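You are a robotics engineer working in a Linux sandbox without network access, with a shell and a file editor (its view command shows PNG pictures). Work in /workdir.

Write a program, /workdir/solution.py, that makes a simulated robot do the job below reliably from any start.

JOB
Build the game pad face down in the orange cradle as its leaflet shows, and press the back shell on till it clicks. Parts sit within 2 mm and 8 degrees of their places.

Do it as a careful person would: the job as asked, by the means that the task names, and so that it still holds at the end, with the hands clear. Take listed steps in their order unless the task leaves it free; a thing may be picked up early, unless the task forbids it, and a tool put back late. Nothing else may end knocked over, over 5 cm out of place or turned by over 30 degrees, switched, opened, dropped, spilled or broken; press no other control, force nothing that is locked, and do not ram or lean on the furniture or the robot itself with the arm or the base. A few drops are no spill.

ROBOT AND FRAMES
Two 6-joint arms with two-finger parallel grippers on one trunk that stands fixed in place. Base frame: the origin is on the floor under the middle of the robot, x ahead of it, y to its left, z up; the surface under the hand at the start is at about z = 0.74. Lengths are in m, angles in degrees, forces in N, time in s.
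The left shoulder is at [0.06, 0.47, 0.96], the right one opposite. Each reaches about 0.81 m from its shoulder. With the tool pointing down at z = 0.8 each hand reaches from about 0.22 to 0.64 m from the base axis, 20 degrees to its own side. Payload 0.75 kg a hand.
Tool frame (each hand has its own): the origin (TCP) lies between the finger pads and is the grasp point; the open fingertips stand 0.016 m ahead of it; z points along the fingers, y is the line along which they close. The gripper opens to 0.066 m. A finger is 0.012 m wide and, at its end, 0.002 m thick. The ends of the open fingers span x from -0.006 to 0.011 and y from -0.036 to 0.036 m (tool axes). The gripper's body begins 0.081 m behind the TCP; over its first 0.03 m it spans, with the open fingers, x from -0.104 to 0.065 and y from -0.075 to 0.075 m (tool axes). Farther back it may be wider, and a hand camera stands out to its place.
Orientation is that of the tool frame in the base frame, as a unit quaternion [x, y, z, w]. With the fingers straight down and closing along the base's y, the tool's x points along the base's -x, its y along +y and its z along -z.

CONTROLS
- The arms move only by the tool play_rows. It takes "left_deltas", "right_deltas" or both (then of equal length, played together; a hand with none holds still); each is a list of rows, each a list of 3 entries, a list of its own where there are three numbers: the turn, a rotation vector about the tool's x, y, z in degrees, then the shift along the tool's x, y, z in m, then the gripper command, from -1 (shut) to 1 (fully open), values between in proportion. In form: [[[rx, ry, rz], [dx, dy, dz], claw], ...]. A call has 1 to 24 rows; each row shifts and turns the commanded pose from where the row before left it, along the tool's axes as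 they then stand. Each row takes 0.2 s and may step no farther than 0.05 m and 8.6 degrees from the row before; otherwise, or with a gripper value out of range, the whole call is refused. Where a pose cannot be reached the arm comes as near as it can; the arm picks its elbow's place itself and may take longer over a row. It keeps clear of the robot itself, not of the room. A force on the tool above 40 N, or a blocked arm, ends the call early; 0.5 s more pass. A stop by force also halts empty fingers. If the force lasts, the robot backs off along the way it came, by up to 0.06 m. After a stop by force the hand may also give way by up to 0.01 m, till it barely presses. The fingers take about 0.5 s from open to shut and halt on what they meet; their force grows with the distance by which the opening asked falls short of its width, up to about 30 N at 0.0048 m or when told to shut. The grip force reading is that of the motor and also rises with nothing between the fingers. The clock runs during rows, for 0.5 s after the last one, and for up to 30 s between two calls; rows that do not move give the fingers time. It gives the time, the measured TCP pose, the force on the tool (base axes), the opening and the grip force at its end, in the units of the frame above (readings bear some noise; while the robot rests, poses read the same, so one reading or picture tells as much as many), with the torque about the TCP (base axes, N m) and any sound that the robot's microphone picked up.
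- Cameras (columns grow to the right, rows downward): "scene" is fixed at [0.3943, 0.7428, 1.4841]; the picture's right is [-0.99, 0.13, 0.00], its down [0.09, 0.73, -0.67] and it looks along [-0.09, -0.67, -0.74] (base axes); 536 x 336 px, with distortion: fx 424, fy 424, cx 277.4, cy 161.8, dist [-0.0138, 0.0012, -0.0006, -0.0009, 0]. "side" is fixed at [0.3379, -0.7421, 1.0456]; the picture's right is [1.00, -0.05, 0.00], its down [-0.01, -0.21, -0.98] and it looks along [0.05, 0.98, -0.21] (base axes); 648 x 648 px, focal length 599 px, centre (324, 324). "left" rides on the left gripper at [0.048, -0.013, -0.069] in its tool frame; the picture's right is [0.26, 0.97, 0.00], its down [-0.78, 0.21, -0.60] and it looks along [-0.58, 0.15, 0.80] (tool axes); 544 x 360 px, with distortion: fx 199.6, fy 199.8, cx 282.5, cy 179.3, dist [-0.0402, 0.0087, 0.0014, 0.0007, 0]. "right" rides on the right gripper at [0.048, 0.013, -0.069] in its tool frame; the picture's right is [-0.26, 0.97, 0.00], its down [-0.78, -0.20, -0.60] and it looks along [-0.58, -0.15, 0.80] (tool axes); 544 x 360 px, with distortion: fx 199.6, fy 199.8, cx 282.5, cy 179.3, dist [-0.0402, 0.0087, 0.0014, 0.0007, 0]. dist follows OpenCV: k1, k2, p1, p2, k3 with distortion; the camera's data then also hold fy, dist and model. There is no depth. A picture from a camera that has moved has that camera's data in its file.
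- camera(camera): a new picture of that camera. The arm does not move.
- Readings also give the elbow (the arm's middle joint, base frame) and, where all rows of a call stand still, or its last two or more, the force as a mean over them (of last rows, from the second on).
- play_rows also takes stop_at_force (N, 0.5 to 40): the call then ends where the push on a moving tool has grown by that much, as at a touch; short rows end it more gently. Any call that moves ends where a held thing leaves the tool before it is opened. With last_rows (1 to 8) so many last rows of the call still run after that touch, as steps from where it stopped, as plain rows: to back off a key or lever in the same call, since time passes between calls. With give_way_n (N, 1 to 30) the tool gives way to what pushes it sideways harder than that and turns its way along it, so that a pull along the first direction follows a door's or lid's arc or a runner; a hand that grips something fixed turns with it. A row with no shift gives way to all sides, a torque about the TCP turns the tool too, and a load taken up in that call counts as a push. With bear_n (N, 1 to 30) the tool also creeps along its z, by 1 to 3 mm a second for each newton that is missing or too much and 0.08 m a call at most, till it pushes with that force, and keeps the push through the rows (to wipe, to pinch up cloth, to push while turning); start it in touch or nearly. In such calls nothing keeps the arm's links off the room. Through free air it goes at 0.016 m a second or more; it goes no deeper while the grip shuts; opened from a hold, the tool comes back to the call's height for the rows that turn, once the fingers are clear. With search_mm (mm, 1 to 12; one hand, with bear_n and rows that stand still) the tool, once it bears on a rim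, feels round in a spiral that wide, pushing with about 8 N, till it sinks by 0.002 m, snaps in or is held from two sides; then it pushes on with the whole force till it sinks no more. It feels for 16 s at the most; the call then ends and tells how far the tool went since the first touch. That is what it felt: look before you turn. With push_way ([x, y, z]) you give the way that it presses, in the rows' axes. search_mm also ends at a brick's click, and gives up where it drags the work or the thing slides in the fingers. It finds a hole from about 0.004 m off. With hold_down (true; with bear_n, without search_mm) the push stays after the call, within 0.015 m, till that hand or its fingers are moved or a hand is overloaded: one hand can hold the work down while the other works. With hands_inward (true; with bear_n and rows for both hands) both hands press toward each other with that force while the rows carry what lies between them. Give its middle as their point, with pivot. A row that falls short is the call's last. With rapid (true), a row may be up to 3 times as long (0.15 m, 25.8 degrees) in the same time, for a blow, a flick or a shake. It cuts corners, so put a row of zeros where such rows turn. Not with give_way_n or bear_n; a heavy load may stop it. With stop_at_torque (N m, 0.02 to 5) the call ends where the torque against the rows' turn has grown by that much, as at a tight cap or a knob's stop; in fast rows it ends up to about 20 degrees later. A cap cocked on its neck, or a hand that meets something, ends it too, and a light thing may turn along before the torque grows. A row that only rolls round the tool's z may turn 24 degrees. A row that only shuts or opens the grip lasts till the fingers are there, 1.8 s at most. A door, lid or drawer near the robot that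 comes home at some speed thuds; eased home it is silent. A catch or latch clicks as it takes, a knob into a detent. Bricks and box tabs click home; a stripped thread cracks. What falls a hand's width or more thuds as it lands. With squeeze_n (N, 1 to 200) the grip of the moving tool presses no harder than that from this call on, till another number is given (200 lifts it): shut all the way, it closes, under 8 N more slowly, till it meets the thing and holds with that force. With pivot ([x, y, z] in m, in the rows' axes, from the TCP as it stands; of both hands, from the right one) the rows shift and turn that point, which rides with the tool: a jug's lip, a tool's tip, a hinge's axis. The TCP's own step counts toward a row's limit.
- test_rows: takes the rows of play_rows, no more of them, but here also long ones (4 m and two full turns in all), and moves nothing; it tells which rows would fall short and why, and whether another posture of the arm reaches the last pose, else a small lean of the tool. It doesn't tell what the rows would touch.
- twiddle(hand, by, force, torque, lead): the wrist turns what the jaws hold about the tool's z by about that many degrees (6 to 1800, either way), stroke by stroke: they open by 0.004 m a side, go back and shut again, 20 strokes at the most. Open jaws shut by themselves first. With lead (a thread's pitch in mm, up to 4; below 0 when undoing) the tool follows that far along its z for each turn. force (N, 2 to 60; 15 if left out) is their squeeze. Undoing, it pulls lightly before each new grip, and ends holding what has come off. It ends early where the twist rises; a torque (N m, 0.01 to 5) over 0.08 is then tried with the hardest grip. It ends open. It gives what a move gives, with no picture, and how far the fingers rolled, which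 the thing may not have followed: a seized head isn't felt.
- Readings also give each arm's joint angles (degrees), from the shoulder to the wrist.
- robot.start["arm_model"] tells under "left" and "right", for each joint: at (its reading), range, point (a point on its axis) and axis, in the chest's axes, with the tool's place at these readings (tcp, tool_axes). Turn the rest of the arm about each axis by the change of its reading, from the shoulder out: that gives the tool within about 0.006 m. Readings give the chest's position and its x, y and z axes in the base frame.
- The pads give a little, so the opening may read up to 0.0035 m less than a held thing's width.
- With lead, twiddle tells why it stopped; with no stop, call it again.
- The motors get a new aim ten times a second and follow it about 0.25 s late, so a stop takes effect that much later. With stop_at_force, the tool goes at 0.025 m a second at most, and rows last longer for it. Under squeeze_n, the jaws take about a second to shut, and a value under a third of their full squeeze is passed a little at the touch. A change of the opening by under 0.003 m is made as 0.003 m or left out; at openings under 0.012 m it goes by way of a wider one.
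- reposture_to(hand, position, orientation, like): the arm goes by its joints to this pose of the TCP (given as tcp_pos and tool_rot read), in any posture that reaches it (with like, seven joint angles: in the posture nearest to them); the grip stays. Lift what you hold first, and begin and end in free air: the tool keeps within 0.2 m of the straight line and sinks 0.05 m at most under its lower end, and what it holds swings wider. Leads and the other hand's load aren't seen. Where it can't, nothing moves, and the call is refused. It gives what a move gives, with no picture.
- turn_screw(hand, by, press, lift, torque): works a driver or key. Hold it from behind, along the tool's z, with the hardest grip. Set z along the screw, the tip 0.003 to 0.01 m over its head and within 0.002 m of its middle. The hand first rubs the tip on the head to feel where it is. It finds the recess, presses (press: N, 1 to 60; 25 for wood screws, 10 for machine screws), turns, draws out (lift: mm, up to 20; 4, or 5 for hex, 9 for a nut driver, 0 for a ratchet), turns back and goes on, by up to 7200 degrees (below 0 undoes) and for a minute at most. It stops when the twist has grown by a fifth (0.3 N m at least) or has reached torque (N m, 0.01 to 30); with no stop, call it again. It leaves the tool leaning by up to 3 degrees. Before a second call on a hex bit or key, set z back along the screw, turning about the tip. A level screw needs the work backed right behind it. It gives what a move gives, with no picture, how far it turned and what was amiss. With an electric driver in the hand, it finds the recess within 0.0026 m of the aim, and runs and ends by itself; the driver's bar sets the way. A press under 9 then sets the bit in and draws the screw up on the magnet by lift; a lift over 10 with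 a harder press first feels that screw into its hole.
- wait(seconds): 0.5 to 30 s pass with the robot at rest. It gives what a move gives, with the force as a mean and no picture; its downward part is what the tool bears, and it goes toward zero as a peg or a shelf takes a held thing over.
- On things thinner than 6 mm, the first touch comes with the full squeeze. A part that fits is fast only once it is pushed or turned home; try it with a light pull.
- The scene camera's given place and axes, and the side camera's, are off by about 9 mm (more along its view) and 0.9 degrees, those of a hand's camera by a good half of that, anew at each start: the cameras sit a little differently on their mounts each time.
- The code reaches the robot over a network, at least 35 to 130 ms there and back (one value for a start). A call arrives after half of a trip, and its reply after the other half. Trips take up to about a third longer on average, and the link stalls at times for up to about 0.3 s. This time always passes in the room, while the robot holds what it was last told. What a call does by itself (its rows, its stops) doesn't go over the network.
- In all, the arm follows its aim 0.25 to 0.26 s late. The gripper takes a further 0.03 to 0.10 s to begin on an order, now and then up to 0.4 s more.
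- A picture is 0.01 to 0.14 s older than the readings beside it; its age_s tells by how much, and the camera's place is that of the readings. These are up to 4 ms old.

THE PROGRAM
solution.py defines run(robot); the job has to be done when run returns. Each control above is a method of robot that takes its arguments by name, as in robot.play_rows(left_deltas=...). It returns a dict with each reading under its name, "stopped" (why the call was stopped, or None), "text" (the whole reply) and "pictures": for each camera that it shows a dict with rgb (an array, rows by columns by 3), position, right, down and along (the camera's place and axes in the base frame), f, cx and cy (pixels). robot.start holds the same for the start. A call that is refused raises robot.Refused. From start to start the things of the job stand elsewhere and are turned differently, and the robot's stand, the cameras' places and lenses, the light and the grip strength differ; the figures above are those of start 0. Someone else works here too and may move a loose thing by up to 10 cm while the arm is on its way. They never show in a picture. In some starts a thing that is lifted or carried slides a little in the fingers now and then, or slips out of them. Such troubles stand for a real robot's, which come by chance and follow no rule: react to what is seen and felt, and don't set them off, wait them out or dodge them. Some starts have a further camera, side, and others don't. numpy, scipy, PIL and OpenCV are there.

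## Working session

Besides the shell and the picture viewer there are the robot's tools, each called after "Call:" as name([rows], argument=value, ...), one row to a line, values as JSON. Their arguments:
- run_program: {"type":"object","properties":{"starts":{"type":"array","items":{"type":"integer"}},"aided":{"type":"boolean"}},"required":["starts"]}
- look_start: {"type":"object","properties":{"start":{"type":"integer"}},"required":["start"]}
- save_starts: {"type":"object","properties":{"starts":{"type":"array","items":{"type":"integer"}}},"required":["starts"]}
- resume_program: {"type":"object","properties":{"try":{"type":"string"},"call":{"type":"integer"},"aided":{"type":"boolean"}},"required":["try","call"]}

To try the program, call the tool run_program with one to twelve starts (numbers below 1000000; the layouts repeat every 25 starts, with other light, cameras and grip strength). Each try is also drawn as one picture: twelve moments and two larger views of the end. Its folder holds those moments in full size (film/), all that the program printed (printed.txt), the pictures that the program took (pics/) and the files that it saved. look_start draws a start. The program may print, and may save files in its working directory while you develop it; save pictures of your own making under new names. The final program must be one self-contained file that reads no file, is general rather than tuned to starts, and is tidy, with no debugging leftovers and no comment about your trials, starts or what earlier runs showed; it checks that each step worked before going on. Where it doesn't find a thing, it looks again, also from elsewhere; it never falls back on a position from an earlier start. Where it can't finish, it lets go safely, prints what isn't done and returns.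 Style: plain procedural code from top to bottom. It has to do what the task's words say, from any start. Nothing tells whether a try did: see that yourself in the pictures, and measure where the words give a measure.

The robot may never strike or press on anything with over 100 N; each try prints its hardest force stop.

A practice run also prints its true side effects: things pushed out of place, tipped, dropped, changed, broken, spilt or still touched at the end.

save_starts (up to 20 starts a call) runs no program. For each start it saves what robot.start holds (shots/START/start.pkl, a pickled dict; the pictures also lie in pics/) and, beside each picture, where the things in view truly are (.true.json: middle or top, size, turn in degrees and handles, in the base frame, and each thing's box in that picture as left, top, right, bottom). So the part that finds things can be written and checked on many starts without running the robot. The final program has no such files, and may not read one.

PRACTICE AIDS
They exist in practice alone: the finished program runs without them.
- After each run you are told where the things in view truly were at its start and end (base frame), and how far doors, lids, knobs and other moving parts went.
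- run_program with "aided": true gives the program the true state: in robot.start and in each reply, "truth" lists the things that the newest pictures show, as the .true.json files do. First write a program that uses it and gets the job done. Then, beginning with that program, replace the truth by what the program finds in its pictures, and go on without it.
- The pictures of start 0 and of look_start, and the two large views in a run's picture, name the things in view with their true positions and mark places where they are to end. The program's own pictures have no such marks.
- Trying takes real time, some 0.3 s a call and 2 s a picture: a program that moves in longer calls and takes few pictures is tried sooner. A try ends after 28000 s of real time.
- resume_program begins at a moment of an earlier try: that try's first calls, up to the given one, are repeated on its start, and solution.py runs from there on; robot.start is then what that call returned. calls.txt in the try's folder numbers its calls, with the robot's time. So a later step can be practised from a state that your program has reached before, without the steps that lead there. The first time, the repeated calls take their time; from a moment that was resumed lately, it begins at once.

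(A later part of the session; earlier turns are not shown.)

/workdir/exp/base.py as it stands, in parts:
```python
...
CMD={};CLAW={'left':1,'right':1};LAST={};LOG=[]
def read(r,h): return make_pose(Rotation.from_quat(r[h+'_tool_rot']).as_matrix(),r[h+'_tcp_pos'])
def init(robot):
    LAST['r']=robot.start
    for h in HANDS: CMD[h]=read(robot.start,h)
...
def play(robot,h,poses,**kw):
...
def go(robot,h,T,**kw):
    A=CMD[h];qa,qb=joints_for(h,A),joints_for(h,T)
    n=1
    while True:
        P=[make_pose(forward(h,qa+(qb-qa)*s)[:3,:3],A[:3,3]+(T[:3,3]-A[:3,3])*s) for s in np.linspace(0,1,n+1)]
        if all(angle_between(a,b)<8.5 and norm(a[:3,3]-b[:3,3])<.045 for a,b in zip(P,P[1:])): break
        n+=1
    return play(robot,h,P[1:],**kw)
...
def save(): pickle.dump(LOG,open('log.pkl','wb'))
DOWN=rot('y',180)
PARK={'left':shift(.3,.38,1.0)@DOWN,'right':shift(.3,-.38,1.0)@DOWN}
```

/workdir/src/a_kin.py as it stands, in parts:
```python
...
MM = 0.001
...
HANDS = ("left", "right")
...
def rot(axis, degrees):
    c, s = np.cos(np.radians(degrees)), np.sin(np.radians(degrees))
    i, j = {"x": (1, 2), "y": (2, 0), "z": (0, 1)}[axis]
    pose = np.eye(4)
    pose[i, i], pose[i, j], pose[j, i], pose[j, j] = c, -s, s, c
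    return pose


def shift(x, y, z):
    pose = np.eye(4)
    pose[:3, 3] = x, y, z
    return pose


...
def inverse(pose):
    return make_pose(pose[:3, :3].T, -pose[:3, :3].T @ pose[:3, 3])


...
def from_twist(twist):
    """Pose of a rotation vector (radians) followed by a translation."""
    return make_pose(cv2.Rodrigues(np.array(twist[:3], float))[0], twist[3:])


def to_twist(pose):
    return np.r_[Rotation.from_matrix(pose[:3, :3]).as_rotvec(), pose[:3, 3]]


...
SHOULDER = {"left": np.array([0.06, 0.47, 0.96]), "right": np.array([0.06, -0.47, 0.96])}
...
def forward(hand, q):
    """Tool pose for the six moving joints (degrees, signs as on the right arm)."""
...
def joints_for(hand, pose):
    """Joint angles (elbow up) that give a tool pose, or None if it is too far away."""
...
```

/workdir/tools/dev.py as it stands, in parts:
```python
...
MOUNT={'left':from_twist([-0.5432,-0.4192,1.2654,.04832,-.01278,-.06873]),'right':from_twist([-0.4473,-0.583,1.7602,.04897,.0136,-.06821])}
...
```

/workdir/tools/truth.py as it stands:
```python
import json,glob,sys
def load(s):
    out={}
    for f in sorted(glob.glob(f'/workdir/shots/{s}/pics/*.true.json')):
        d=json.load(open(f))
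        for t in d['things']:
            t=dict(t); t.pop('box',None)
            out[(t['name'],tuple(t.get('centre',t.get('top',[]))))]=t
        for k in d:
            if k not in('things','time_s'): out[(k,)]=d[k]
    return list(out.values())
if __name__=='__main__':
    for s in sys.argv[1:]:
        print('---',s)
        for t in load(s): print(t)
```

```bash
cd /workdir && cat tools/dev.py exp/base.py
```

```text
import pickle,sys,time
for f in('src/a_kin.py','src/b_mesh.py','exp/pmodels.py','src/d_vision.py','exp/base.py'): exec(compile(open('/workdir/'+f).read(),f,'exec'))
np.set_printoptions(precision=2,suppress=True,linewidth=170)
def campose(p):
    u,_,v=np.linalg.svd(np.c_[p['right'],p['down'],p['along']]);return make_pose(u@v,p['position'])
def overlay(view,bodies,owner=None,res=None,margin=20,gam=.7):
    c,s=window_for(view,bodies,owner,margin) if owner is not None else (np.zeros(2,int),view.size)
    z=2 if s.max()<400 else 1
    d=render(view,bodies,c,s,z);im=np.clip(cut_out(view,c,s),0,255)
    im=cv2.resize((255*(im/255)**gam).astype('u1'),None,fx=z,fy=z,interpolation=cv2.INTER_CUBIC)
    n=d.normal[d.face];pa=d.paint[d.face];e=np.zeros(d.face.shape,bool)
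    e[1:]|=(np.abs(n[1:]-n[:-1]).sum(2)>.62)|(pa[1:]!=pa[:-1])|(np.abs(d.near[1:]-d.near[:-1])>.3);e[:,1:]|=(np.abs(n[:,1:]-n[:,:-1]).sum(2)>.62)|(pa[:,1:]!=pa[:,:-1])|(np.abs(d.near[:,1:]-d.near[:,:-1])>.3)
    im[e]=im[e]*.45+np.array([255,0,0])*.55
    return im[:,:,::-1].copy()
def sheet(ims,out,cols,w):
    h=int(w*np.median([i.shape[0]/i.shape[1] for i in ims]));o=[]
    for i in ims:
        k=min(w/i.shape[1],h/i.shape[0]);i=cv2.resize(i,None,fx=k,fy=k,interpolation=cv2.INTER_AREA if k<1 else cv2.INTER_LINEAR)[:h,:w]
        o.append(np.pad(i,((0,h-i.shape[0]),(0,w-i.shape[1]),(0,0))))
    while len(o)%cols:o.append(o[0]*0)
    cv2.imwrite(out,np.vstack([np.hstack(o[i:i+cols]) for i in range(0,len(o),cols)]))
def slide(view,pose,px):
    p=pose.copy();p[:2,3]+=px*pose[2,3]/view.focal;return p
def cov(deg,mm): return np.diag(np.r_[np.radians(np.ones(3)*deg),np.ones(3)*mm*MM]**2)
def savepar(name):
    A=json.load(open('/workdir/exp/par.json')) if os.path.exists('/workdir/exp/par.json') else {}
    A[name]={k:round(float(v),3) for k,v in PAR[name].items()};json.dump(A,open('/workdir/exp/par.json','w'))
def bundle(name,obs,free,sig=2.,iters=4,reach=8,adapt=True,owner=0,verbose=True):
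    """obs: namespaces view, others, arg, group, up; group: namespace pose, prior, doubt"""
    p0=np.array([PAR[name][k] for k in free],float)
    groups=list({id(o.group):o.group for o in obs}.values());gi={id(g):i for i,g in enumerate(groups)}
    n=len(free);N=n+6*len(groups)
    for it in range(iters):
        D=[];cache={}
        for o in obs:
            key=str(o.arg)
            if key not in cache:
                cache[key]=(build(name,colour=o.arg),[build(name,{**PAR[name],k:PAR[name][k]+.01},o.arg) for k in free])
            m,ms=cache[key]
            e=match_edges(o.view,o.others+[(owner,m,o.group.pose)],owner,o.up,reach,adapt)
            if e is None: o.share=0;continue
            loc=apply(inverse(o.group.pose),e.points)
            d=m.end-m.start;t=np.clip(((loc@d.T)-(m.start*d).sum(1))/((d*d).sum(1)+1e-15),0,1)
            dist=(loc**2).sum(1)[:,None]-2*(loc@m.start.T+t*(loc@d.T))+(m.start**2).sum(1)+2*t*(m.start*d).sum(1)+t*t*(d*d).sum(1)
            j=dist.argmin(1);t=t[np.arange(len(j)),j][:,None]
            dP=np.stack([((x.start-m.start)[j]*(1-t)+(x.end-m.end)[j]*t)/.01 for x in ms],-1) if n else np.zeros((len(j),3,0))
            D.append((o,e,loc,dP))
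        dp=np.zeros(n);pc=np.array([PAR[name][k] for k in free],float)
        for spread in np.geomspace(reach/2,.7 if reach<7 else 1.5,8):
            H=np.zeros((N,N));g=np.zeros(N);H[:n,:n]=np.eye(n)/sig**2;g[:n]=-(pc+dp-p0)/sig**2;E=[]
            for G in groups:
                s=slice(n+6*gi[id(G)],n+6*gi[id(G)]+6);K=np.linalg.inv(G.doubt);H[s,s]+=K;g[s]-=K@to_twist(inverse(G.prior)@G.pose)
            for o,e,loc,dP in D:
                ex,J=edge_motion(o.view,e,o.group.pose,loc+dP@dp);off,fit=edge_offsets(e,ex,spread);err=off-ex
                w=np.clip(fit*2-.8,0,1)**2/(1+(err/spread/1.5)**2)**2
                A=np.c_[np.einsum('ni,nik->nk',J[:,3:],dP),J];ix=np.r_[np.arange(n),n+6*gi[id(o.group)]+np.arange(6)]
                H[np.ix_(ix,ix)]+=A.T@(A*w[:,None])/4;g[ix]+=A.T@(w*err)/4
                o.share=((fit>.55)&(abs(err)<1.5)).mean();o.e,o.err,o.w=e,err,w;E.append(err[fit>.6])
            x=np.linalg.solve(H,g);dp+=x[:n]
            for G in groups: G.pose=G.pose@from_twist(x[n+6*gi[id(G)]:][:6])
        for k,v in zip(free,pc+dp): PAR[name][k]=v
        if verbose: print('share %.2f mad %.2f'%(np.mean([o.share for o in obs]),np.median(abs(np.concatenate(E)))),'maxstep %.2f'%(abs(dp).max() if n else 0))
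    sd=np.sqrt(np.diag(np.linalg.inv(H)))[:n]
    if verbose: print(' '.join(f'{k}={PAR[name][k]:.2f}'+(f'(±{s:.1f})' if s>.15 else '') for k,s in zip(free,sd)))
MOUNT={'left':from_twist([-0.5432,-0.4192,1.2654,.04832,-.01278,-.06873]),'right':from_twist([-0.4473,-0.583,1.7602,.04897,.0136,-.06821])}
def adjoint(T):
    R,p=T[:3,:3],T[:3,3];A=np.zeros((6,6));A[:3,:3]=A[3:,3:]=R;A[3:,:3]=np.cross(p,R.T).T;return A
def mount_doubt(h):
    A=adjoint(MOUNT[h]);return A@np.diag(np.r_[np.radians([.4]*3),.004,.004,.008]**2)@A.T
def find_fingers(v,h,w):
    best=[];m=build('finger',colour=w);up=-inverse(MOUNT[h])[:3,2]
    for dz in np.arange(-15,16,3)*MM:
        T=shift(0,0,dz)@inverse(MOUNT[h])
        for k in range(2):
            s,px=best_shift(v,[(FINGERS,m,T)],FINGERS,up,[60,16][k]);T=slide(v,T,px)
        best.append((s,T))
    return max(best,key=lambda b:b[0])
def coarse(v,others,m,T,up,yaws=(0,),reach=60,doubt=None,scales=(1,)):
    best=[]
    for y in yaws:
      for k in scales:
        X=T@rot('z',y);X[:3,3]*=k;s,px=best_shift(v,others+[(0,m,X)],0,up,reach);best.append((s,slide(v,X,px)))
    best.sort(key=lambda b:-b[0]);out=[]
    for s,X in best[:3]:
        r=fit_pose(v,others+[(0,m,X)],0,up,X,X,cov(3,6) if doubt is None else doubt,((20,False),(10,False),(5,True)))
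        if r: out.append(r)
    return max(out,key=lambda r:r.quality) if out else None
def show(name,obs,cols=3,w=520,out='v/a.png'):
    sheet([overlay(o.view,o.others+[(0,build(name,colour=o.arg),o.group.pose)],0) for o in obs],out,cols,w)
def hand_eye(v,h):
    sc,T=find_fingers(v,h,.066)
    return fit_pose(v,[(FINGERS,build('finger',colour=.066),T)],FINGERS,-T[:3,2],T,inverse(MOUNT[h]),mount_doubt(h),((14,False),(8,True),(5,True))).pose
def loadrun(d):
    L=[l for l in pickle.load(open(f'/workdir/runs/{d}/log.pkl','rb')) if l['kind']=='pic']
    HE={h:hand_eye(make_view([l for l in L if l['cam']==h][0]['pic']),h) for h in HANDS}
    return L,HE
U=np.array([57.296]*3+[1e3]*3)
import pickle
CMD={};CLAW={'left':1,'right':1};LAST={};LOG=[]
def read(r,h): return make_pose(Rotation.from_quat(r[h+'_tool_rot']).as_matrix(),r[h+'_tcp_pos'])
def init(robot):
    LAST['r']=robot.start
    for h in HANDS: CMD[h]=read(robot.start,h)
def ok(h,T,m=2):
    q=joints_for(h,T)
    return q is not None and np.all(q>JOINT_LOW+m) and np.all(q<JOINT_HIGH-m) and q[4]>15 and abs(q[3])<80 and q[2]>25
def play(robot,h,poses,**kw):
    rows=[];c=CMD[h]
    for T in poses:
        t=to_twist(inverse(c)@T);rows.append([np.degrees(t[:3]).tolist(),t[3:].tolist(),CLAW[h]]);c=T
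    if kw.pop('test',False):
        k=int(np.ceil(len(poses)/23));PP=[CMD[h]]+poses[::k]+[poses[-1]]
        tw=[to_twist(inverse(a)@b) for a,b in zip(PP,PP[1:])]
        tx=robot.test_rows(**{h+'_deltas':[[np.degrees(t[:3]).tolist(),t[3:].tolist(),CLAW[h]] for t in tw]})['text']
        if 'every row' not in tx: print(h,c[:3,3].round(3),joints_for(h,c).round(),tx[:120]);return None
    for i in range(0,len(rows),24):
        r=robot.play_rows(**{h+'_deltas':rows[i:i+24]},**kw)
        if r['stopped'] or 'out of reach' in r['text']: print('STOPPED',r['stopped']);c=read(r,h);break
    CMD[h]=c;LAST['r']=r
    LOG.append(dict(kind='move',hand=h,cmd=c,r={k:v for k,v in r.items() if k not in('pictures','truth')}))
    return r
def go(robot,h,T,**kw):
    A=CMD[h];qa,qb=joints_for(h,A),joints_for(h,T)
    n=1
    while True:
        P=[make_pose(forward(h,qa+(qb-qa)*s)[:3,:3],A[:3,3]+(T[:3,3]-A[:3,3])*s) for s in np.linspace(0,1,n+1)]
        if all(angle_between(a,b)<8.5 and norm(a[:3,3]-b[:3,3])<.045 for a,b in zip(P,P[1:])): break
        n+=1
    return play(robot,h,P[1:],**kw)
def grip(robot,h,w,**kw):
    CLAW[h]=float(np.clip(w/.033-1,-1,1));return play(robot,h,[CMD[h]],**kw)
def snap(robot,c,tag=''):
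    r=robot.camera(camera=c)
    LOG.append(dict(kind='pic',cam=c,tag=tag,pic=r['pictures'][c],truth=r.get('truth'),cmd=CMD.get(c),r={k:v for k,v in LAST['r'].items() if k not in('pictures','truth')}))
    return r
def save(): pickle.dump(LOG,open('log.pkl','wb'))
DOWN=rot('y',180)
PARK={'left':shift(.3,.38,1.0)@DOWN,'right':shift(.3,-.38,1.0)@DOWN}
```

```bash
cd /workdir && cat exp/e2.py; for f in 7 8 9; do echo "--- t$f"; cat exp/t$f.py; done; python tools/truth.py 8
```

```text
def run(robot):
    init(robot)
    go(robot,'left',PARK['left']);go(robot,'right',PARK['right'])
    T=[t for t in snap(robot,'scene')['truth'] if any(k in t['name'] for k in('shell','key','pad'))];snap(robot,'side')
    T.append(dict(name='cradle',centre=[.468,.023,.75],size=[.2,.08,.02],foot_top_z=[.74,.765]))
    rng=np.random.default_rng(0)
    for h in HANDS:
        for t in T:
            c=np.array(t['centre']);big=t['size'][0]>.1
            if (c[1]>0.075)!=(h=='left') and t['name'] not in('cradle','back shell'): continue
            n={'cradle':14,'pad button':3}.get(t['name'],8 if big else 6)
            views=[]
            for k in range(3000):
                yaw=rng.uniform(-180,180);lean=rng.uniform(-35,25);roll=rng.uniform(-20,20)*big
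                if k<1500 and any(abs(wrap(yaw-v[2]))<250/n for v in views): continue
                aim=np.array([c[0],c[1]+(rng.uniform(-.06,.06) if big else 0),max(t['foot_top_z'][1],.757)+.022+big*rng.uniform(.01,.05)])
                X=shift(*aim)@rot('z',yaw)@shift(.0 if big else -.01,0,0)@rot('y',lean)@rot('x',roll)@DOWN@shift(0,0,-.016)
                if ok(h,X,6) and ok(h,shift(0,0,.04)@X): views.append((joints_for(h,X)[5],X,yaw))
                if len(views)==n:break
            views.sort(key=lambda v:v[0],reverse=bool(joints_for(h,CMD[h])[5]>0))
            if not views: print('none',t['name']);continue
            go(robot,h,shift(0,0,.04)@views[0][1],test=True)
            for _,X,_ in views:
                if go(robot,h,X,test=True): LAST['r']=robot.wait(seconds=.5);snap(robot,h,t['name'])
            go(robot,h,shift(0,0,.04)@CMD[h],test=True)
        s=1 if h=='left' else -1
        X=shift(.45,.02,.82)@rot('z',-s*60)@rot('y',-15)@DOWN
        go(robot,h,X,test=True);q0=joints_for(h,CMD[h])
        for j in range(6):
            st=[.2,.3,.3,.5,.5,.5][j]
            for k in(2,4,6,5,4,3,2,1,0,-2,-1,0,1,2,3,4,0):
                q=q0.copy();q[j]+=k*st;play(robot,h,[forward(h,q)]);snap(robot,h,f'ramp{j}')
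        go(robot,h,PARK[h])
    save()
--- t7
exec(open('/workdir/tools/dev.py').read())
PAR['cradle'].update(L=200,W=84,R=6,H=5,sx=93.1,sy=34,sD=5.6,sH=1.2,rx=75,rL=18,rW=58,rH=11,ex=84.5,eT=7,eW=28,eH=17.4,eC=2.5,eCz=3.1,gx=64.1,gL=16,gy=29.5,gT=7,gH=17.4,cy=25.6,cL=6,cW=6.6,cH=11);savepar('cradle')
PAR['back'].update(W=58,R=12.8,h=16,tL=167.6,tW=57.6,tR=12.8,H=16.8);savepar('back')
PAR['board'].update(L=153,W=43,R=5,H=1.8,qy=6,q2y=6,cx=0,cy=11,cL=27.8,cW=13.8,cH=10.8,kx=38,ky=-6,kD=20,kH=6.7,ix=-36,iy=-8,iL=20,iW=5.6,iH=5);savepar('board')
for n in('dpad','bpad','mpad'): PAR[n].update(L=round(PAR[n]['L']),W=round(PAR[n]['W']),R=3,H=2,hD=3.7,D=11.4,d=5.8,dH=3.95,pD=4.8,pH=4.1);savepar(n)
L,HE=loadrun('006_start8')
B={'shell':(build('shell',colour=['purple','white','teal','orange']),shift(.357,.136,.74)@rot('z',-90)),'cradle':(build('cradle'),shift(.468,.023,.74)@rot('z',-90)),'back':(build('back'),shift(.353,-.065,.74)@rot('z',-90))}
out=[]
for i,l in enumerate(L):
    h=l['cam']
    if h!=sys.argv[1]: continue
    n={'front shell':'shell','cradle':'cradle','back shell':'back'}.get(l['tag'],'cradle' if 'ramp' in l['tag'] else None)
    if n is None: continue
    v=make_view(l['pic']);C=HE[h]@inverse(read(l['r'],h));oth=[(FINGERS,build('finger',colour=.066),HE[h])];m,W=B[n]
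    r=coarse(v,oth,m,C@W,C[:3,2],scales=(.95,1.05),reach=70)
    if not r: continue
    r=fit_pose(v,oth+[(0,m,r.pose)],0,C[:3,2],r.pose,r.pose,cov(10,30))
    out.append(dict(i=i,n=n,tag=l['tag'],Z=r.pose,info=r.information,share=r.share,r=l['r'],cmd=l['cmd'],cam=campose(l['pic'])))
pickle.dump((out,HE[sys.argv[1]],{n:b[1] for n,b in B.items()}),open(f'exp/k6{sys.argv[1]}.pkl','wb'))
print(np.sort([o['share'] for o in out])[:12])
--- t8
exec(open('/workdir/tools/dev.py').read())
for h in HANDS:
    O,HE,W=pickle.load(open(f'exp/k6{h}.pkl','rb'))
    for j in range(6):
        R=[o for o in O if o['tag']==f'ramp{j}']
        qc=np.array([joints_for(h,o['cmd']) for o in R]);qr=np.array([np.delete(o['r'][h+'_joint angles'],2)*MIRROR[h] for o in R])
        qm=np.array([joints_for(h,o['cam']@inverse(MOUNT[h])) for o in R])
        T=[inverse(o['Z'])@HE for o in R];q0=qm[0];e=np.eye(6)[j]
        J=to_twist(inverse(forward(h,q0))@forward(h,q0+e));w=np.array([.03]*3+[1]*3)
        qt=np.array([((to_twist(inverse(T[0])@t)-to_twist(inverse(forward(h,q0))@forward(h,q)))*w)@(J*w)/((J*w)@(J*w)) for t,q in zip(T,qm)])
        print(h,j,qc[-1,j].round());print(' cmd ',qc[:,j]-qc[-1,j]);print(' read',qm[:,j]-qc[-1,j]);print(' t-r ',qt)
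--- t9
exec(open('/workdir/tools/dev.py').read())
from scipy.optimize import least_squares
def loads(q):
    T=forward('right',q);up,fo=np.radians(q[1]+11.23),np.radians(q[1]+q[2]);e=1e-3
    D=np.array([(forward('right',q+e*np.eye(6)[j])[2,:3]-T[2,:3])/np.radians(e) for j in range(6)])
    return -D[:,2],D[:,0],np.sin(up),np.sin(fo)
for h in HANDS:
    O,HE,W=pickle.load(open(f'exp/k6{h}.pkl','rb'))
    O=[o for o in O if o['share']>.8 and 'ramp' not in o['tag']]
    print(h)
    rows=[]
    for o in O:
        q=joints_for(h,o['cam']@inverse(MOUNT[h]));T=W[o['n']]@inverse(o['Z'])@HE;qt=joints_for(h,T)
        a,b,u,f=loads(q)
        if qt is not None: rows.append((q[3],o['n'][:2],q.round(),qt-q,a[3:5],b[3:]))
    for r in sorted(rows,key=lambda r:r[2][5]): print(*r[1:])
--- 8
{'name': 'front shell', 'centre': [0.357, 0.136, 0.752], 'size': [0.168, 0.058, 0.023], 'yaw': -90.0, 'tilt': 0, 'foot_top_z': [0.74, 0.763]}
{'name': 'direction key', 'centre': [0.225, 0.027, 0.747], 'size': [0.03, 0.03, 0.015], 'yaw': -83.0, 'tilt': 0, 'foot_top_z': [0.74, 0.755]}
{'name': 'pad button', 'centre': [0.411, -0.103, 0.747], 'size': [0.015, 0.015, 0.015], 'yaw': -120.0, 'tilt': 0, 'foot_top_z': [0.74, 0.755]}
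{'name': 'pad button', 'centre': [0.49, 0.279, 0.747], 'size': [0.015, 0.015, 0.015], 'yaw': -167.0, 'tilt': 0, 'foot_top_z': [0.74, 0.755]}
{'name': 'pad button', 'centre': [0.433, -0.179, 0.747], 'size': [0.015, 0.015, 0.015], 'yaw': 5.0, 'tilt': 0, 'foot_top_z': [0.74, 0.755]}
{'name': 'pad button', 'centre': [0.545, -0.111, 0.747], 'size': [0.015, 0.015, 0.015], 'yaw': -160.0, 'tilt': 0, 'foot_top_z': [0.74, 0.755]}
{'name': 'menu key', 'centre': [0.469, -0.096, 0.747], 'size': [0.015, 0.01, 0.014], 'yaw': 31.0, 'tilt': 0, 'foot_top_z': [0.74, 0.754]}
{'name': 'menu key', 'centre': [0.505, 0.165, 0.747], 'size': [0.015, 0.01, 0.014], 'yaw': -179.0, 'tilt': 0, 'foot_top_z': [0.74, 0.754]}
{'name': 'direction contact pad', 'centre': [0.311, 0.294, 0.742], 'size': [0.038, 0.046, 0.004], 'yaw': -118.0, 'tilt': 0, 'foot_top_z': [0.74, 0.744]}
{'name': 'button contact pad', 'centre': [0.263, 0.14, 0.749], 'size': [0.038, 0.046, 0.004], 'yaw': -94.0, 'tilt': 20, 'foot_top_z': [0.74, 0.758]}
{'name': 'menu contact pad', 'centre': [0.278, 0.07, 0.749], 'size': [0.036, 0.026, 0.004], 'yaw': -96.0, 'tilt': 21, 'foot_top_z': [0.74, 0.758]}
{'name': 'pad circuit board', 'centre': [0.281, -0.08, 0.753], 'size': [0.153, 0.043, 0.011], 'yaw': -91.0, 'tilt': 0, 'foot_top_z': [0.748, 0.759]}
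{'name': 'back shell', 'centre': [0.353, -0.065, 0.748], 'size': [0.168, 0.058, 0.017], 'yaw': -90.0, 'tilt': 0, 'foot_top_z': [0.74, 0.757]}
{'name': 'pink cloth', 'centre': [0.466, 0.483, 0.759], 'corners': [[0.402, 0.438, 0.745], [0.597, 0.419, 0.757], [0.597, 0.419, 0.757], [0.428, 0.567, 0.76]], 'top_z': 0.795, 'own_corners': [[0.438, 0.444, 0.741], [0.393, 0.515, 0.76], [0.396, 0.457, 0.757], [0.597, 0.419, 0.757]], 'lies_open': 0.23}
{'name': 'clock oscillator', 'centre': [0.415, -0.275, 0.751], 'size': [0.021, 0.012, 0.011], 'yaw': -90.0, 'tilt': 0, 'foot_top_z': [0.746, 0.757]}
{'name': 'program chip', 'centre': [0.47, -0.275, 0.749], 'size': [0.031, 0.016, 0.008], 'yaw': -90.0, 'tilt': 0, 'foot_top_z': [0.746, 0.753]}
```

View /workdir/runs/006_start8/film.png

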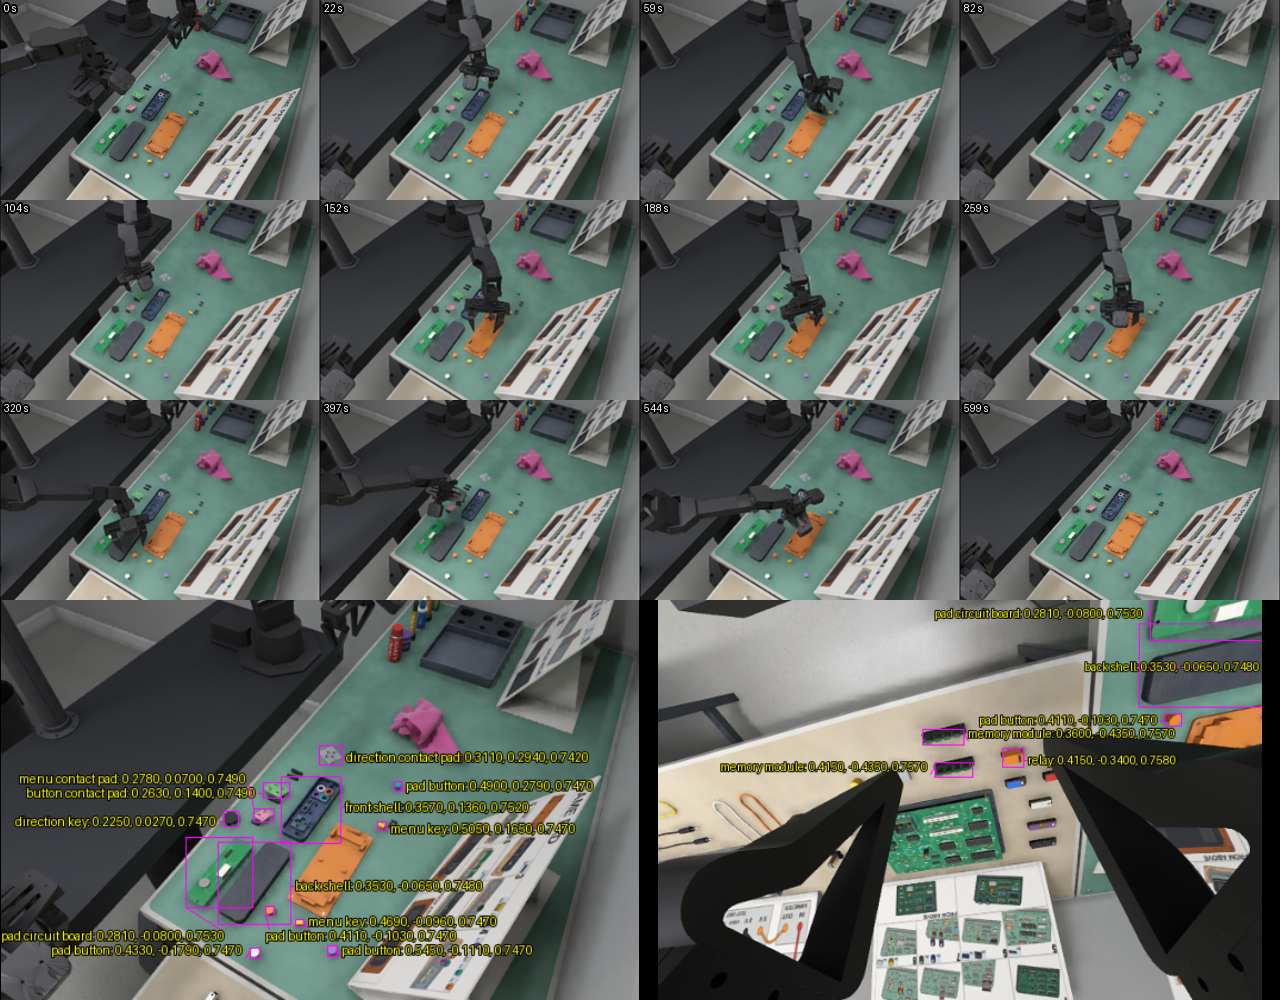

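```bash
cd /workdir && export OMP_NUM_THREADS=1 OPENBLAS_NUM_THREADS=1 && cat > exp/t10.py <<'EOF'
exec(open('/workdir/tools/dev.py').read())
from scipy.optimize import least_squares
def loads(q):
    e=1e-3
    def pot(q):
        T=forward('right',q);up,fo=np.radians(q[1]+11.23),np.radians(q[1]+q[2])
        w=(T@shift(0,0,-.2))[2,3]
        return np.array([.3059*np.cos(up),w,T[2,2]*.1,T[2,0]*.1])
    return np.array([-(pot(q+e*np.eye(6)[j])-pot(q))/np.radians(e) for j in range(6)])
D={}
for h in HANDS:
    O,HE,W=pickle.load(open(f'exp/k6{h}.pkl','rb'))
    O=[o for o in O if o['share']>.8 and 'ramp' not in o['tag']]
    for o in O:
        o['q']=joints_for(h,o['cam']@inverse(MOUNT[h]));o['L']=loads(o['q']);o['M']=inverse(HE)@o['Z']
    D[h]=O;print(h,len(O),[o['n'][0] for o in O])
def fit(feat,nf,extra=(),label=''):
    def res(x,full=False):
        out=[];WW={n:W[n]@shift(x[3*i]*MM,x[3*i+1]*MM,0)@rot('z',x[3*i+2]) for i,n in enumerate(('cradle','shell','back'))}
        for k,h in enumerate(HANDS):
            p=x[9+k*(nf+12):][:nf+12]
            for o in D[h]:
                dq=feat(o,p[:nf])
                S=shift(*SHOULDER[h])
                T=S@from_twist(p[nf:nf+6]/U)@inverse(S)@forward(h,o['q']+dq)@from_twist(p[nf+6:]/U)
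                out.append(to_twist(inverse(T)@WW[o['n']]@inverse(o['M']))*U)
        out=np.array(out)
        if full: return out
        w=np.r_[np.full(nf,.02),np.full(6,.05 if 'base' in extra else 1e3),np.full(6,.05 if 'tool' in extra else 1e3)]
        return np.r_[(out*[3,3,3,1,1,1]).ravel(),x[3:9]*2,x[9:]*np.tile(w,2)]
    s=least_squares(res,np.zeros(9+2*(nf+12)),loss='soft_l1')
    r=res(s.x,True);print(label,extra,'rms',r.std(0),'obj',s.x[:9])
    for k in(0,1): print('   ',s.x[9+k*(nf+12):][:nf+12*bool(extra)])
    return r
r=fit(lambda o,p:p,6,label='offsets')
g=lambda o:o['L']@np.array([1.0,1.6,1.0,0])
r=fit(lambda o,p:p[:6]+p[6:]*g(o),12,label='comp')
r=fit(lambda o,p:p[:6]+p[6:12]*g(o)+p[12:]*np.tanh(g(o)*200),18,label='comp+back')
for o,e in zip(D['left']+D['right'],r): print(o['n'][:2],o['q'].round(),e,g(o)[1:5]*10)
r=fit(lambda o,p:p[:6]+p[6:]*g(o),12,('base',),label='comp')
r=fit(lambda o,p:p[:6]+p[6:]*g(o),12,('tool',),label='comp')
EOF
python exp/t10.py
```

```text
left 28 ['s', 's', 's', 's', 's', 's', 's', 's', 'b', 'b', 'b', 'b', 'b', 'b', 'c', 'c', 'c', 'c', 'c', 'c', 'c', 'c', 'c', 'c', 'c', 'c', 'c', 'c']
right 22 ['b', 'b', 'b', 'b', 'b', 'b', 'b', 'b', 'c', 'c', 'c', 'c', 'c', 'c', 'c', 'c', 'c', 'c', 'c', 'c', 'c', 'c']
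offsets () rms [0.35 0.39 0.27 3.52 2.29 1.  ] obj [-12.92  -7.53  -0.14  -0.13  -2.29   0.01  -0.55  -2.6   -0.09]
    [-0.15  0.47 -0.92  1.49  2.14  1.95]
    [ 0.18  0.04 -0.3  -0.5   1.02 -0.53]
comp () rms [0.35 0.39 0.27 3.53 2.29 0.99] obj [-12.95  -7.11  -0.13  -0.12  -1.96   0.02  -0.46  -2.31  -0.07]
    [-0.12  0.62 -0.67  1.5   2.18  1.96  0.   -0.08 -0.79 -1.76  1.91 -0.  ]
    [ 0.15 -0.4   0.96 -0.48  1.08 -0.59 -0.    0.47 -3.13  1.51  3.71 -0.  ]
comp+back () rms [0.35 0.39 0.27 3.54 2.29 0.99] obj [-12.91  -7.18  -0.13  -0.12  -2.02   0.02  -0.48  -2.28  -0.07]
    [-0.13  0.3  -0.32  1.5   2.17  1.96  0.   -0.07 -0.81 -4.69  2.28  0.    0.    0.3  -0.32  0.09 -0.01  0.  ]
    [ 0.15 -0.19  0.43 -0.48  1.06 -0.59 -0.    0.43 -2.83  1.02 -3.42 -0.   -0.   -0.19  0.43  0.01  0.18 -0.  ]
sh [ -50.   58.   43.   -5.  103. -157.] [-0.27 -0.29 -0.07 -0.41 -0.46 -0.84] [11.73  4.29  0.08 -0.42]
sh [ -63.   31.   94.   32.   50. -130.] [-0.24  0.28  0.21 -1.74  1.09  0.56] [ 9.4   4.07 -0.33  0.01]
sh [-50.  50.  59.   0.  97. -42.] [-0.06 -0.05  0.01 -1.89 -0.08 -0.75] [11.08  4.13 -0.01 -0.43]
sh [-53.  46.  69.  14.  93. -11.] [ 0.02 -0.02  0.22 -1.92  0.71 -0.17] [10.55  3.86 -0.22 -0.48]
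sh [-46.  24. 102.   3.  53.  28.] [-0.09  0.01 -0.04 -0.9  -0.04  0.17] [ 8.48  3.84 -0.03  0.  ]
sh [-57.  36.  83.  17.  69.  52.] [ 0.27 -0.25  0.18 -0.65  0.3   0.31] [ 9.93  4.05 -0.24 -0.16]
sh [-35.  36.  86. -25.  74. 143.] [ 0.17 -0.04 -0.26 -1.03  0.19 -0.16] [ 9.67  3.79  0.34 -0.32]
sh [-45.  40.  73.  -7.  85. 163.] [-0.05 -0.35 -0.07 -0.89  0.1  -0.33] [10.32  4.13  0.11 -0.31]
ba [-70.  62.  37.  24.  67.  94.] [ 0.99  0.39  0.92 -3.75  2.09  1.6 ] [12.6   4.98 -0.37  0.2 ]
ba [-60.  52.  55.   2.  71.  48.] [ 0.24 -0.76 -0.06  0.15 -0.11  1.98] [11.76  4.64 -0.04  0.04]
ba [-71.  53.  64.  41.  44. -49.] [-0.05 -0.35  0.39  0.68 -0.96 -0.42] [11.81  4.68 -0.41  0.17]
ba [-49.  55.  50. -23.  79. -68.] [ 0.42  0.08 -0.01 -2.7   0.76  1.42] [11.84  4.58  0.38 -0.09]
ba [-71.  48.  68.  39.  63. -76.] [-0.13 -0.07  0.25  0.4   0.27 -0.33] [11.23  4.41 -0.5  -0.07]
ba [ -57.   48.   67.   -7.   55. -113.] [  0.08  -0.17  -0.13  23.49 -15.51   5.51] [11.33  4.52  0.1   0.17]
cr [ -44.   50.   58.  -17.   53. -159.] [-0.06 -0.16 -0.23 -1.57 -0.25 -0.25] [11.86  4.92  0.22  0.31]
cr [ -35.   57.   45.  -24.   84. -108.] [-0.34 -0.06 -0.33 -0.53 -1.65 -1.38] [11.99  4.61  0.4  -0.12]
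cr [-46.  43.  68.   7.  58. -95.] [-0.23  0.01  0.11 -1.27 -0.43 -0.54] [11.13  4.68 -0.09  0.19]
cr [-43.  59.  35.  -7.  88. -60.] [ 0.01 -0.31 -0.03 -0.77 -0.84 -0.79] [12.22  4.75  0.12 -0.04]
cr [-46.  43.  72.   4.  51. -36.] [ 0.    0.    0.15 -0.8  -0.11 -0.29] [11.08  4.61 -0.05  0.25]
cr [-47.  59.  39. -11.  68. -13.] [ 0.09 -0.41  0.2  -1.3  -0.11  0.04] [12.47  5.    0.18  0.24]
cr [-47.  62.  34.   0.  83.   5.] [-0.32 -0.04  0.04 -1.97 -0.38 -0.32] [12.41  4.79 -0.01  0.01]
cr [-40.  37.  86. -26.  32.  58.] [-0.51  0.19 -0.03 -0.38 -0.38 -0.91] [10.39  4.45  0.19  0.34]
cr [-45.  49.  63. -21.  45.  66.] [ 0.04  0.2  -0.2  -0.56  0.28 -1.01] [11.78  4.86  0.24  0.34]
cr [-36.  44.  75. -38.  48. 107.] [ 0.58  0.23 -0.43 -0.04  0.38 -0.79] [11.03  4.53  0.41  0.11]
cr [-36.  50.  59. -25.  68. 116.] [ 0.39  0.15 -0.21 -1.01  0.53 -0.47] [11.58  4.62  0.37  0.02]
cr [-44.  43.  76.   2.  48. 122.] [ 0.1  -0.42  0.07 -1.12 -0.32  0.03] [10.9   4.46 -0.03  0.24]
cr [-45.  56.  44. -12.  68. 150.] [ 0.08 -0.33 -0.1  -0.41  0.49 -0.06] [12.27  4.91  0.19  0.19]
cr [-49.  51.  56.   2.  59. 168.] [-0.22 -0.14 -0.03 -1.49 -0.19  0.13] [11.88  4.87 -0.03  0.26]
ba [  56.   47.   60.  -10.   90. -157.] [ 0.76 -1.95 -0.97  2.46  1.32 -0.44] [11.07  4.27  0.16 -0.31]
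ba [  56.   36.   80.   -8.   67. -103.] [-0.6  -1.42 -0.19  0.41 -0.56  0.09] [10.07  4.25  0.11 -0.07]
ba [ 47.  24. 109.  39.  25. -95.] [-0.02 -0.34  0.1  -0.26 -0.17  0.15] [ 8.51  3.98 -0.2   0.23]
ba [57. 46. 67. -2. 69. -3.] [ 0.37 -0.16 -0.07 -1.08  0.71 -0.24] [11.1   4.4   0.03 -0.03]
ba [55. 57. 42.  7. 90. 28.] [ 0.08  0.45  0.11 -2.1   0.04  0.2 ] [12.    4.59 -0.13 -0.15]
ba [ 63.  41.  79. -21.  58. 101.] [-0.43 -0.31 -0.08 -0.62 -0.38 -0.6 ] [10.51  4.26  0.26  0.01]
ba [ 47.  45.  71.  23.  69. 104.] [ 0.06 -0.49 -0.03 -0.67 -0.24  0.29] [10.91  4.27 -0.33 -0.11]
ba [ 46.  37.  88.  31.  48. 138.] [ 1.33 -0.04  0.77 -0.88  2.23 -0.63] [10.02  4.08 -0.31  0.04]
cr [ 40.  52.  57.  22.  62. 160.] [-0.12 -0.09  0.09 -1.17  0.03 -0.26] [11.83  4.74 -0.32  0.13]
cr [ 52.  65.  30.  -2.  71. 159.] [ 0.19  0.02  0.07 -1.15  0.3   0.01] [12.76  5.03  0.04  0.25]
cr [ 50.  47.  64.  -8.  54. 136.] [-0.34 -0.11 -0.03 -0.7  -0.88 -0.41] [11.53  4.76  0.1   0.26]
cr [ 48.  53.  53.   0.  63. 108.] [-0.33 -0.24 -0.04 -0.41 -0.28 -0.29] [11.97  4.82 -0.    0.2 ]
cr [49. 59. 35.  1. 76. 77.] [ 0.02 -0.38  0.04 -0.66  0.83  0.03] [12.44  4.97 -0.01  0.18]
cr [ 55.  49.  62. -23.  51.  69.] [ 0.22 -0.2  -0.01 -0.22  0.72 -0.2 ] [11.71  4.82  0.28  0.27]
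cr [ 56.  56.  51. -17.  49.  35.] [-0.06 -0.26 -0.14 -0.26  0.11 -0.02] [12.35  5.02  0.2   0.39]
cr [ 48.  59.  45.  19.  52. -19.] [ 0.   -0.2  -0.01 -0.46 -0.   -0.05] [12.55  5.08 -0.25  0.37]
cr [ 51.  56.  50. -11.  66. -20.] [ 0.35 -0.27 -0.01 -1.95  0.61 -0.05] [12.08  4.75  0.17  0.13]
cr [ 55.  61.  33. -19.  81. -49.] [-0.16 -0.05 -0.14 -2.31 -0.61 -0.3 ] [12.46  4.9   0.32  0.09]
cr [ 55.  49.  65. -23.  45. -94.] [-0.02 -0.59 -0.07 -1.52  0.51  0.42] [11.64  4.77  0.25  0.31]
cr [  38.   52.   59.   39.   58. -111.] [-0.23 -0.13  0.3  -0.74 -0.86 -0.36] [11.87  4.75 -0.5   0.09]
cr [  48.   56.   47.    5.   64. -142.] [ 0.12 -0.46  0.15 -1.31  0.22  0.3 ] [12.25  4.9  -0.07  0.23]
cr [  54.   54.   53.  -17.   58. -147.] [ 0.13 -0.31  0.02 -1.46 -0.27  0.21] [12.07  4.87  0.23  0.24]
comp ('base',) rms [0.34 0.38 0.2  3.56 2.23 0.93] obj [-12.13  -4.45  -0.07   0.12  -0.02   0.02  -0.12   0.01  -0.06]
    [-0.2   1.02 -0.01  1.35  1.67  1.89 -0.   -0.2  -0.94 -0.71  0.98  0.   -0.08 -0.3  -0.03  4.21 -1.12  3.1   0.   -0.    0.   -0.   -0.   -0.  ]
    [ 0.06  0.62  0.77 -0.62  0.8  -0.68  0.    0.13 -2.71  2.    4.81  0.    0.37 -0.04  0.01  2.08 -0.17  3.24  0.   -0.   -0.   -0.    0.   -0.  ]
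comp ('tool',) rms [0.34 0.34 0.22 3.56 2.31 0.97] obj [-13.2   -7.1   -0.1    0.11  -1.86  -0.02  -0.5   -2.23  -0.08]
    [-0.1   1.03 -0.41  1.49  1.98  1.72  0.   -0.19 -1.4  -5.56  0.18 -0.    0.   -0.   -0.    0.   -0.    0.    0.03 -0.12  0.27 -1.15  0.11 -2.62]
    [ 0.15  0.18  0.8  -0.4   1.05 -0.54 -0.    0.29 -3.31 -2.5  -0.56  0.    0.    0.    0.    0.    0.    0.   -0.   -0.29 -0.09 -1.01  0.07 -2.41]
```

```bash
cd /workdir && export OMP_NUM_THREADS=1 OPENBLAS_NUM_THREADS=1 && python exp/t8.py
```

```text
left 0 -48.0
 cmd  [ 0.4  0.8  1.2  1.   0.8  0.6  0.4  0.2  0.  -0.4 -0.2  0.   0.2  0.4  0.6  0.8  0. ]
 read [ 0.35  0.77  1.07  1.14  1.14  0.93  0.74  0.73  0.45 -0.05 -0.04 -0.05  0.08  0.26  0.52  0.54  0.51]
 t-r  [ 0.    0.    0.    0.01  0.01  0.   -0.    0.    0.01 -0.01 -0.02 -0.01 -0.    0.    0.02 -0.    0.01]
left 1 48.0
 cmd  [ 0.6  1.2  1.8  1.5  1.2  0.9  0.6  0.3  0.  -0.6 -0.3  0.   0.3  0.6  0.9  1.2  0. ]
 read [0.4  1.   1.58 1.59 1.58 1.54 1.59 1.6  1.58 1.37 1.3  1.33 1.32 1.3  1.23 1.28 1.27]
 t-r  [ 0.   -0.03 -0.07 -0.02 -0.02 -0.02 -0.01 -0.01 -0.02 -0.02 -0.01  0.52 -0.02 -0.02 -0.02 -0.02 -0.01]
left 2 62.0
 cmd  [ 0.6  1.2  1.8  1.5  1.2  0.9  0.6  0.3  0.  -0.6 -0.3  0.   0.3  0.6  0.9  1.2  0. ]
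 read [ 0.34  0.38  0.91  1.08  0.9   0.8   0.48  0.32  0.07 -0.36 -0.35 -0.42 -0.36  0.2   0.84  0.85  0.5 ]
 t-r  [ 0.   -0.01 -0.02 -0.03  0.01  0.07 -0.03 -0.03 -0.03 -0.03  1.83 -0.01 -0.01 -0.01 -0.   -0.02 -0.05]
left 3 -4.0
 cmd  [ 1.   2.   3.   2.5  2.   1.5  1.   0.5  0.  -1.  -0.5  0.   0.5  1.   1.5  2.   0. ]
 read [ 1.06  2.14  3.02  3.01  2.45  1.88  1.41  0.96  0.35 -0.7  -0.4  -0.05  0.31  1.18  1.67  2.03  0.5 ]
 t-r  [ 0.    0.    0.09  0.05  0.05  5.78  0.11  0.04  0.04  0.08 -0.05 -0.02 -0.03  0.06  0.05  0.02  0.04]
left 4 55.0
 cmd  [ 1.   2.   3.   2.5  2.   1.5  1.   0.5  0.  -1.  -0.5  0.   0.5  1.   1.5  2.   0. ]
 read [ 1.04  2.16  3.07  2.6   2.17  2.04  1.48  1.32  0.38 -0.9  -0.58  0.01  0.45  0.89  1.35  1.78  0.65]
 t-r  [ 0.    0.01 -0.02  0.02 -0.02  0.03  0.15  0.04  0.06  5.38  5.27  0.02 -0.05 -0.03  0.    0.03  0.01]
left 5 14.0
 cmd  [ 1.   2.   3.   2.5  2.   1.5  1.   0.5  0.  -1.  -0.5  0.   0.5  1.   1.5  2.   0. ]
 read [ 0.69  1.91  2.81  2.81  2.4   1.95  1.24  0.65  0.13 -0.74 -0.74 -0.55  0.2   0.22  1.05  1.84  0.57]
 t-r  [ 0.    0.01 -0.01 -0.   -0.02 -0.   -0.    0.04 -0.02 -0.   -0.02 -0.01  0.   -0.03 -0.02 -0.03 -0.  ]
right 0 51.0
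 cmd  [ 0.4  0.8  1.2  1.   0.8  0.6  0.4  0.2  0.  -0.4 -0.2  0.   0.2  0.4  0.6  0.8  0. ]
 read [ 0.3   0.7   1.04  1.03  1.03  0.96  0.69  0.46  0.41 -0.12 -0.12 -0.11 -0.04  0.19  0.41  0.54  0.14]
 t-r  [ 0.    0.    0.    0.02  0.02  0.02  0.   -0.01  0.    0.01  0.    0.01 -0.01  0.    0.   -0.01  0.02]
right 1 56.0
 cmd  [ 0.6  1.2  1.8  1.5  1.2  0.9  0.6  0.3  0.  -0.6 -0.3  0.   0.3  0.6  0.9  1.2  0. ]
 read [1.12 1.19 2.17 2.29 2.18 2.16 2.15 2.15 2.2  0.99 0.98 0.93 0.89 0.92 0.97 1.24 1.24]
 t-r  [ 0.    0.01 -0.02  0.03  0.01  0.02  0.02  0.02  0.01  0.01  0.01  0.01  0.    0.01  0.01  0.01  0.02]
right 2 46.0
 cmd  [ 0.6  1.2  1.8  1.5  1.2  0.9  0.6  0.3  0.  -0.6 -0.3  0.   0.3  0.6  0.9  1.2  0. ]
 read [ 0.52  0.39  0.95  0.97  0.86  0.65  0.15  0.08 -0.76 -1.6  -1.56 -0.61 -0.74 -0.36  0.6   0.76 -0.7 ]
 t-r  [0.   0.03 0.03 0.05 0.04 0.07 0.04 0.2  0.06 0.04 0.05 0.07 0.06 0.06 0.01 0.02 0.05]
right 3 3.0
 cmd  [ 1.   2.   3.   2.5  2.   1.5  1.   0.5  0.  -1.  -0.5  0.   0.5  1.   1.5  2.   0. ]
 read [ 0.68  1.82  2.81  2.42  2.08  1.68  1.21  0.6   0.2  -0.85 -0.73 -0.12  0.37  0.83  1.35  1.74 -0.03]
 t-r  [ 0.    0.04 -0.02  0.03  0.06  0.06  0.06  0.02 -0.02  0.03 -0.01  0.05  0.01  0.   -0.06  0.06 -0.01]
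right 4 63.0
 cmd  [ 1.   2.   3.   2.5  2.   1.5  1.   0.5  0.  -1.  -0.5  0.   0.5  1.   1.5  2.   0. ]
 read [ 1.6   2.36  3.48  2.83  2.64  2.62  1.4   1.02  0.99 -0.65  0.    0.21  0.53  1.38  1.46  2.14  0.95]
 t-r  [0.   0.09 0.05 0.04 0.09 0.13 0.11 0.12 0.13 0.08 0.04 0.11 0.08 0.03 0.02 0.1  0.12]
right 5 -10.0
 cmd  [ 1.   2.   3.   2.5  2.   1.5  1.   0.5  0.  -1.  -0.5  0.   0.5  1.   1.5  2.   0. ]
 read [ 0.56  1.79  2.66  2.66  2.34  1.8   1.28  0.99  0.57 -0.69 -0.57 -0.57  0.31  0.48  1.35  1.45  0.67]
 t-r  [ 0.   -0.03 -0.01 -0.01 -0.25  0.02 -0.01  0.04 -0.02 -0.    0.02  0.02 -0.   -0.    0.    0.04  0.  ]
```

```bash
cd /workdir && cat > exp/e3.py <<'EOF'
def run(robot):
    init(robot)
    go(robot,'left',PARK['left']);go(robot,'right',PARK['right'])
    h='right'
    X=shift(.45,-.05,.90)@rot('z',45)@rot('y',-10)@DOWN
    go(robot,h,X,test=True);q0=joints_for(h,X)
    d=np.array([.5,.7,-.9,.8,.8,.8])
    for mode in('one','zeros','many','stop','rapid','tiny','repost','giveway'):
        go(robot,h,forward(h,q0-9*d));go(robot,h,forward(h,q0-7*d))
        for k in range(-6,7):
            T=forward(h,q0+k*d)
            if mode=='one': r=play(robot,h,[T])
            if mode=='zeros': r=play(robot,h,[T,T,T])
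            if mode=='many': r=play(robot,h,[forward(h,q0+(k-s)*d) for s in(.75,.5,.25,0)])
            if mode=='stop': r=play(robot,h,[T],stop_at_force=30)
            if mode=='rapid': r=play(robot,h,[T],rapid=True)
            if mode=='tiny': r=play(robot,h,[T,T@shift(1e-5,0,0),T])
            if mode=='giveway': r=play(robot,h,[T],give_way_n=30)
            if mode=='repost':
                r=robot.reposture_to(hand=h,position=T[:3,3].tolist(),orientation=Rotation.from_matrix(T[:3,:3]).as_quat().tolist());CMD[h]=T
                LOG.append(dict(kind='move',hand=h,cmd=T,r={k:v for k,v in r.items() if k not in('pictures','truth')}))
            LOG[-1]['mode']=mode
        if mode in('repost','giveway','one'): print(mode,r['text'][:900])
    save()
EOF
cat src/a_kin.py exp/base.py exp/e3.py > solution.py
```

```text
(no output)
```

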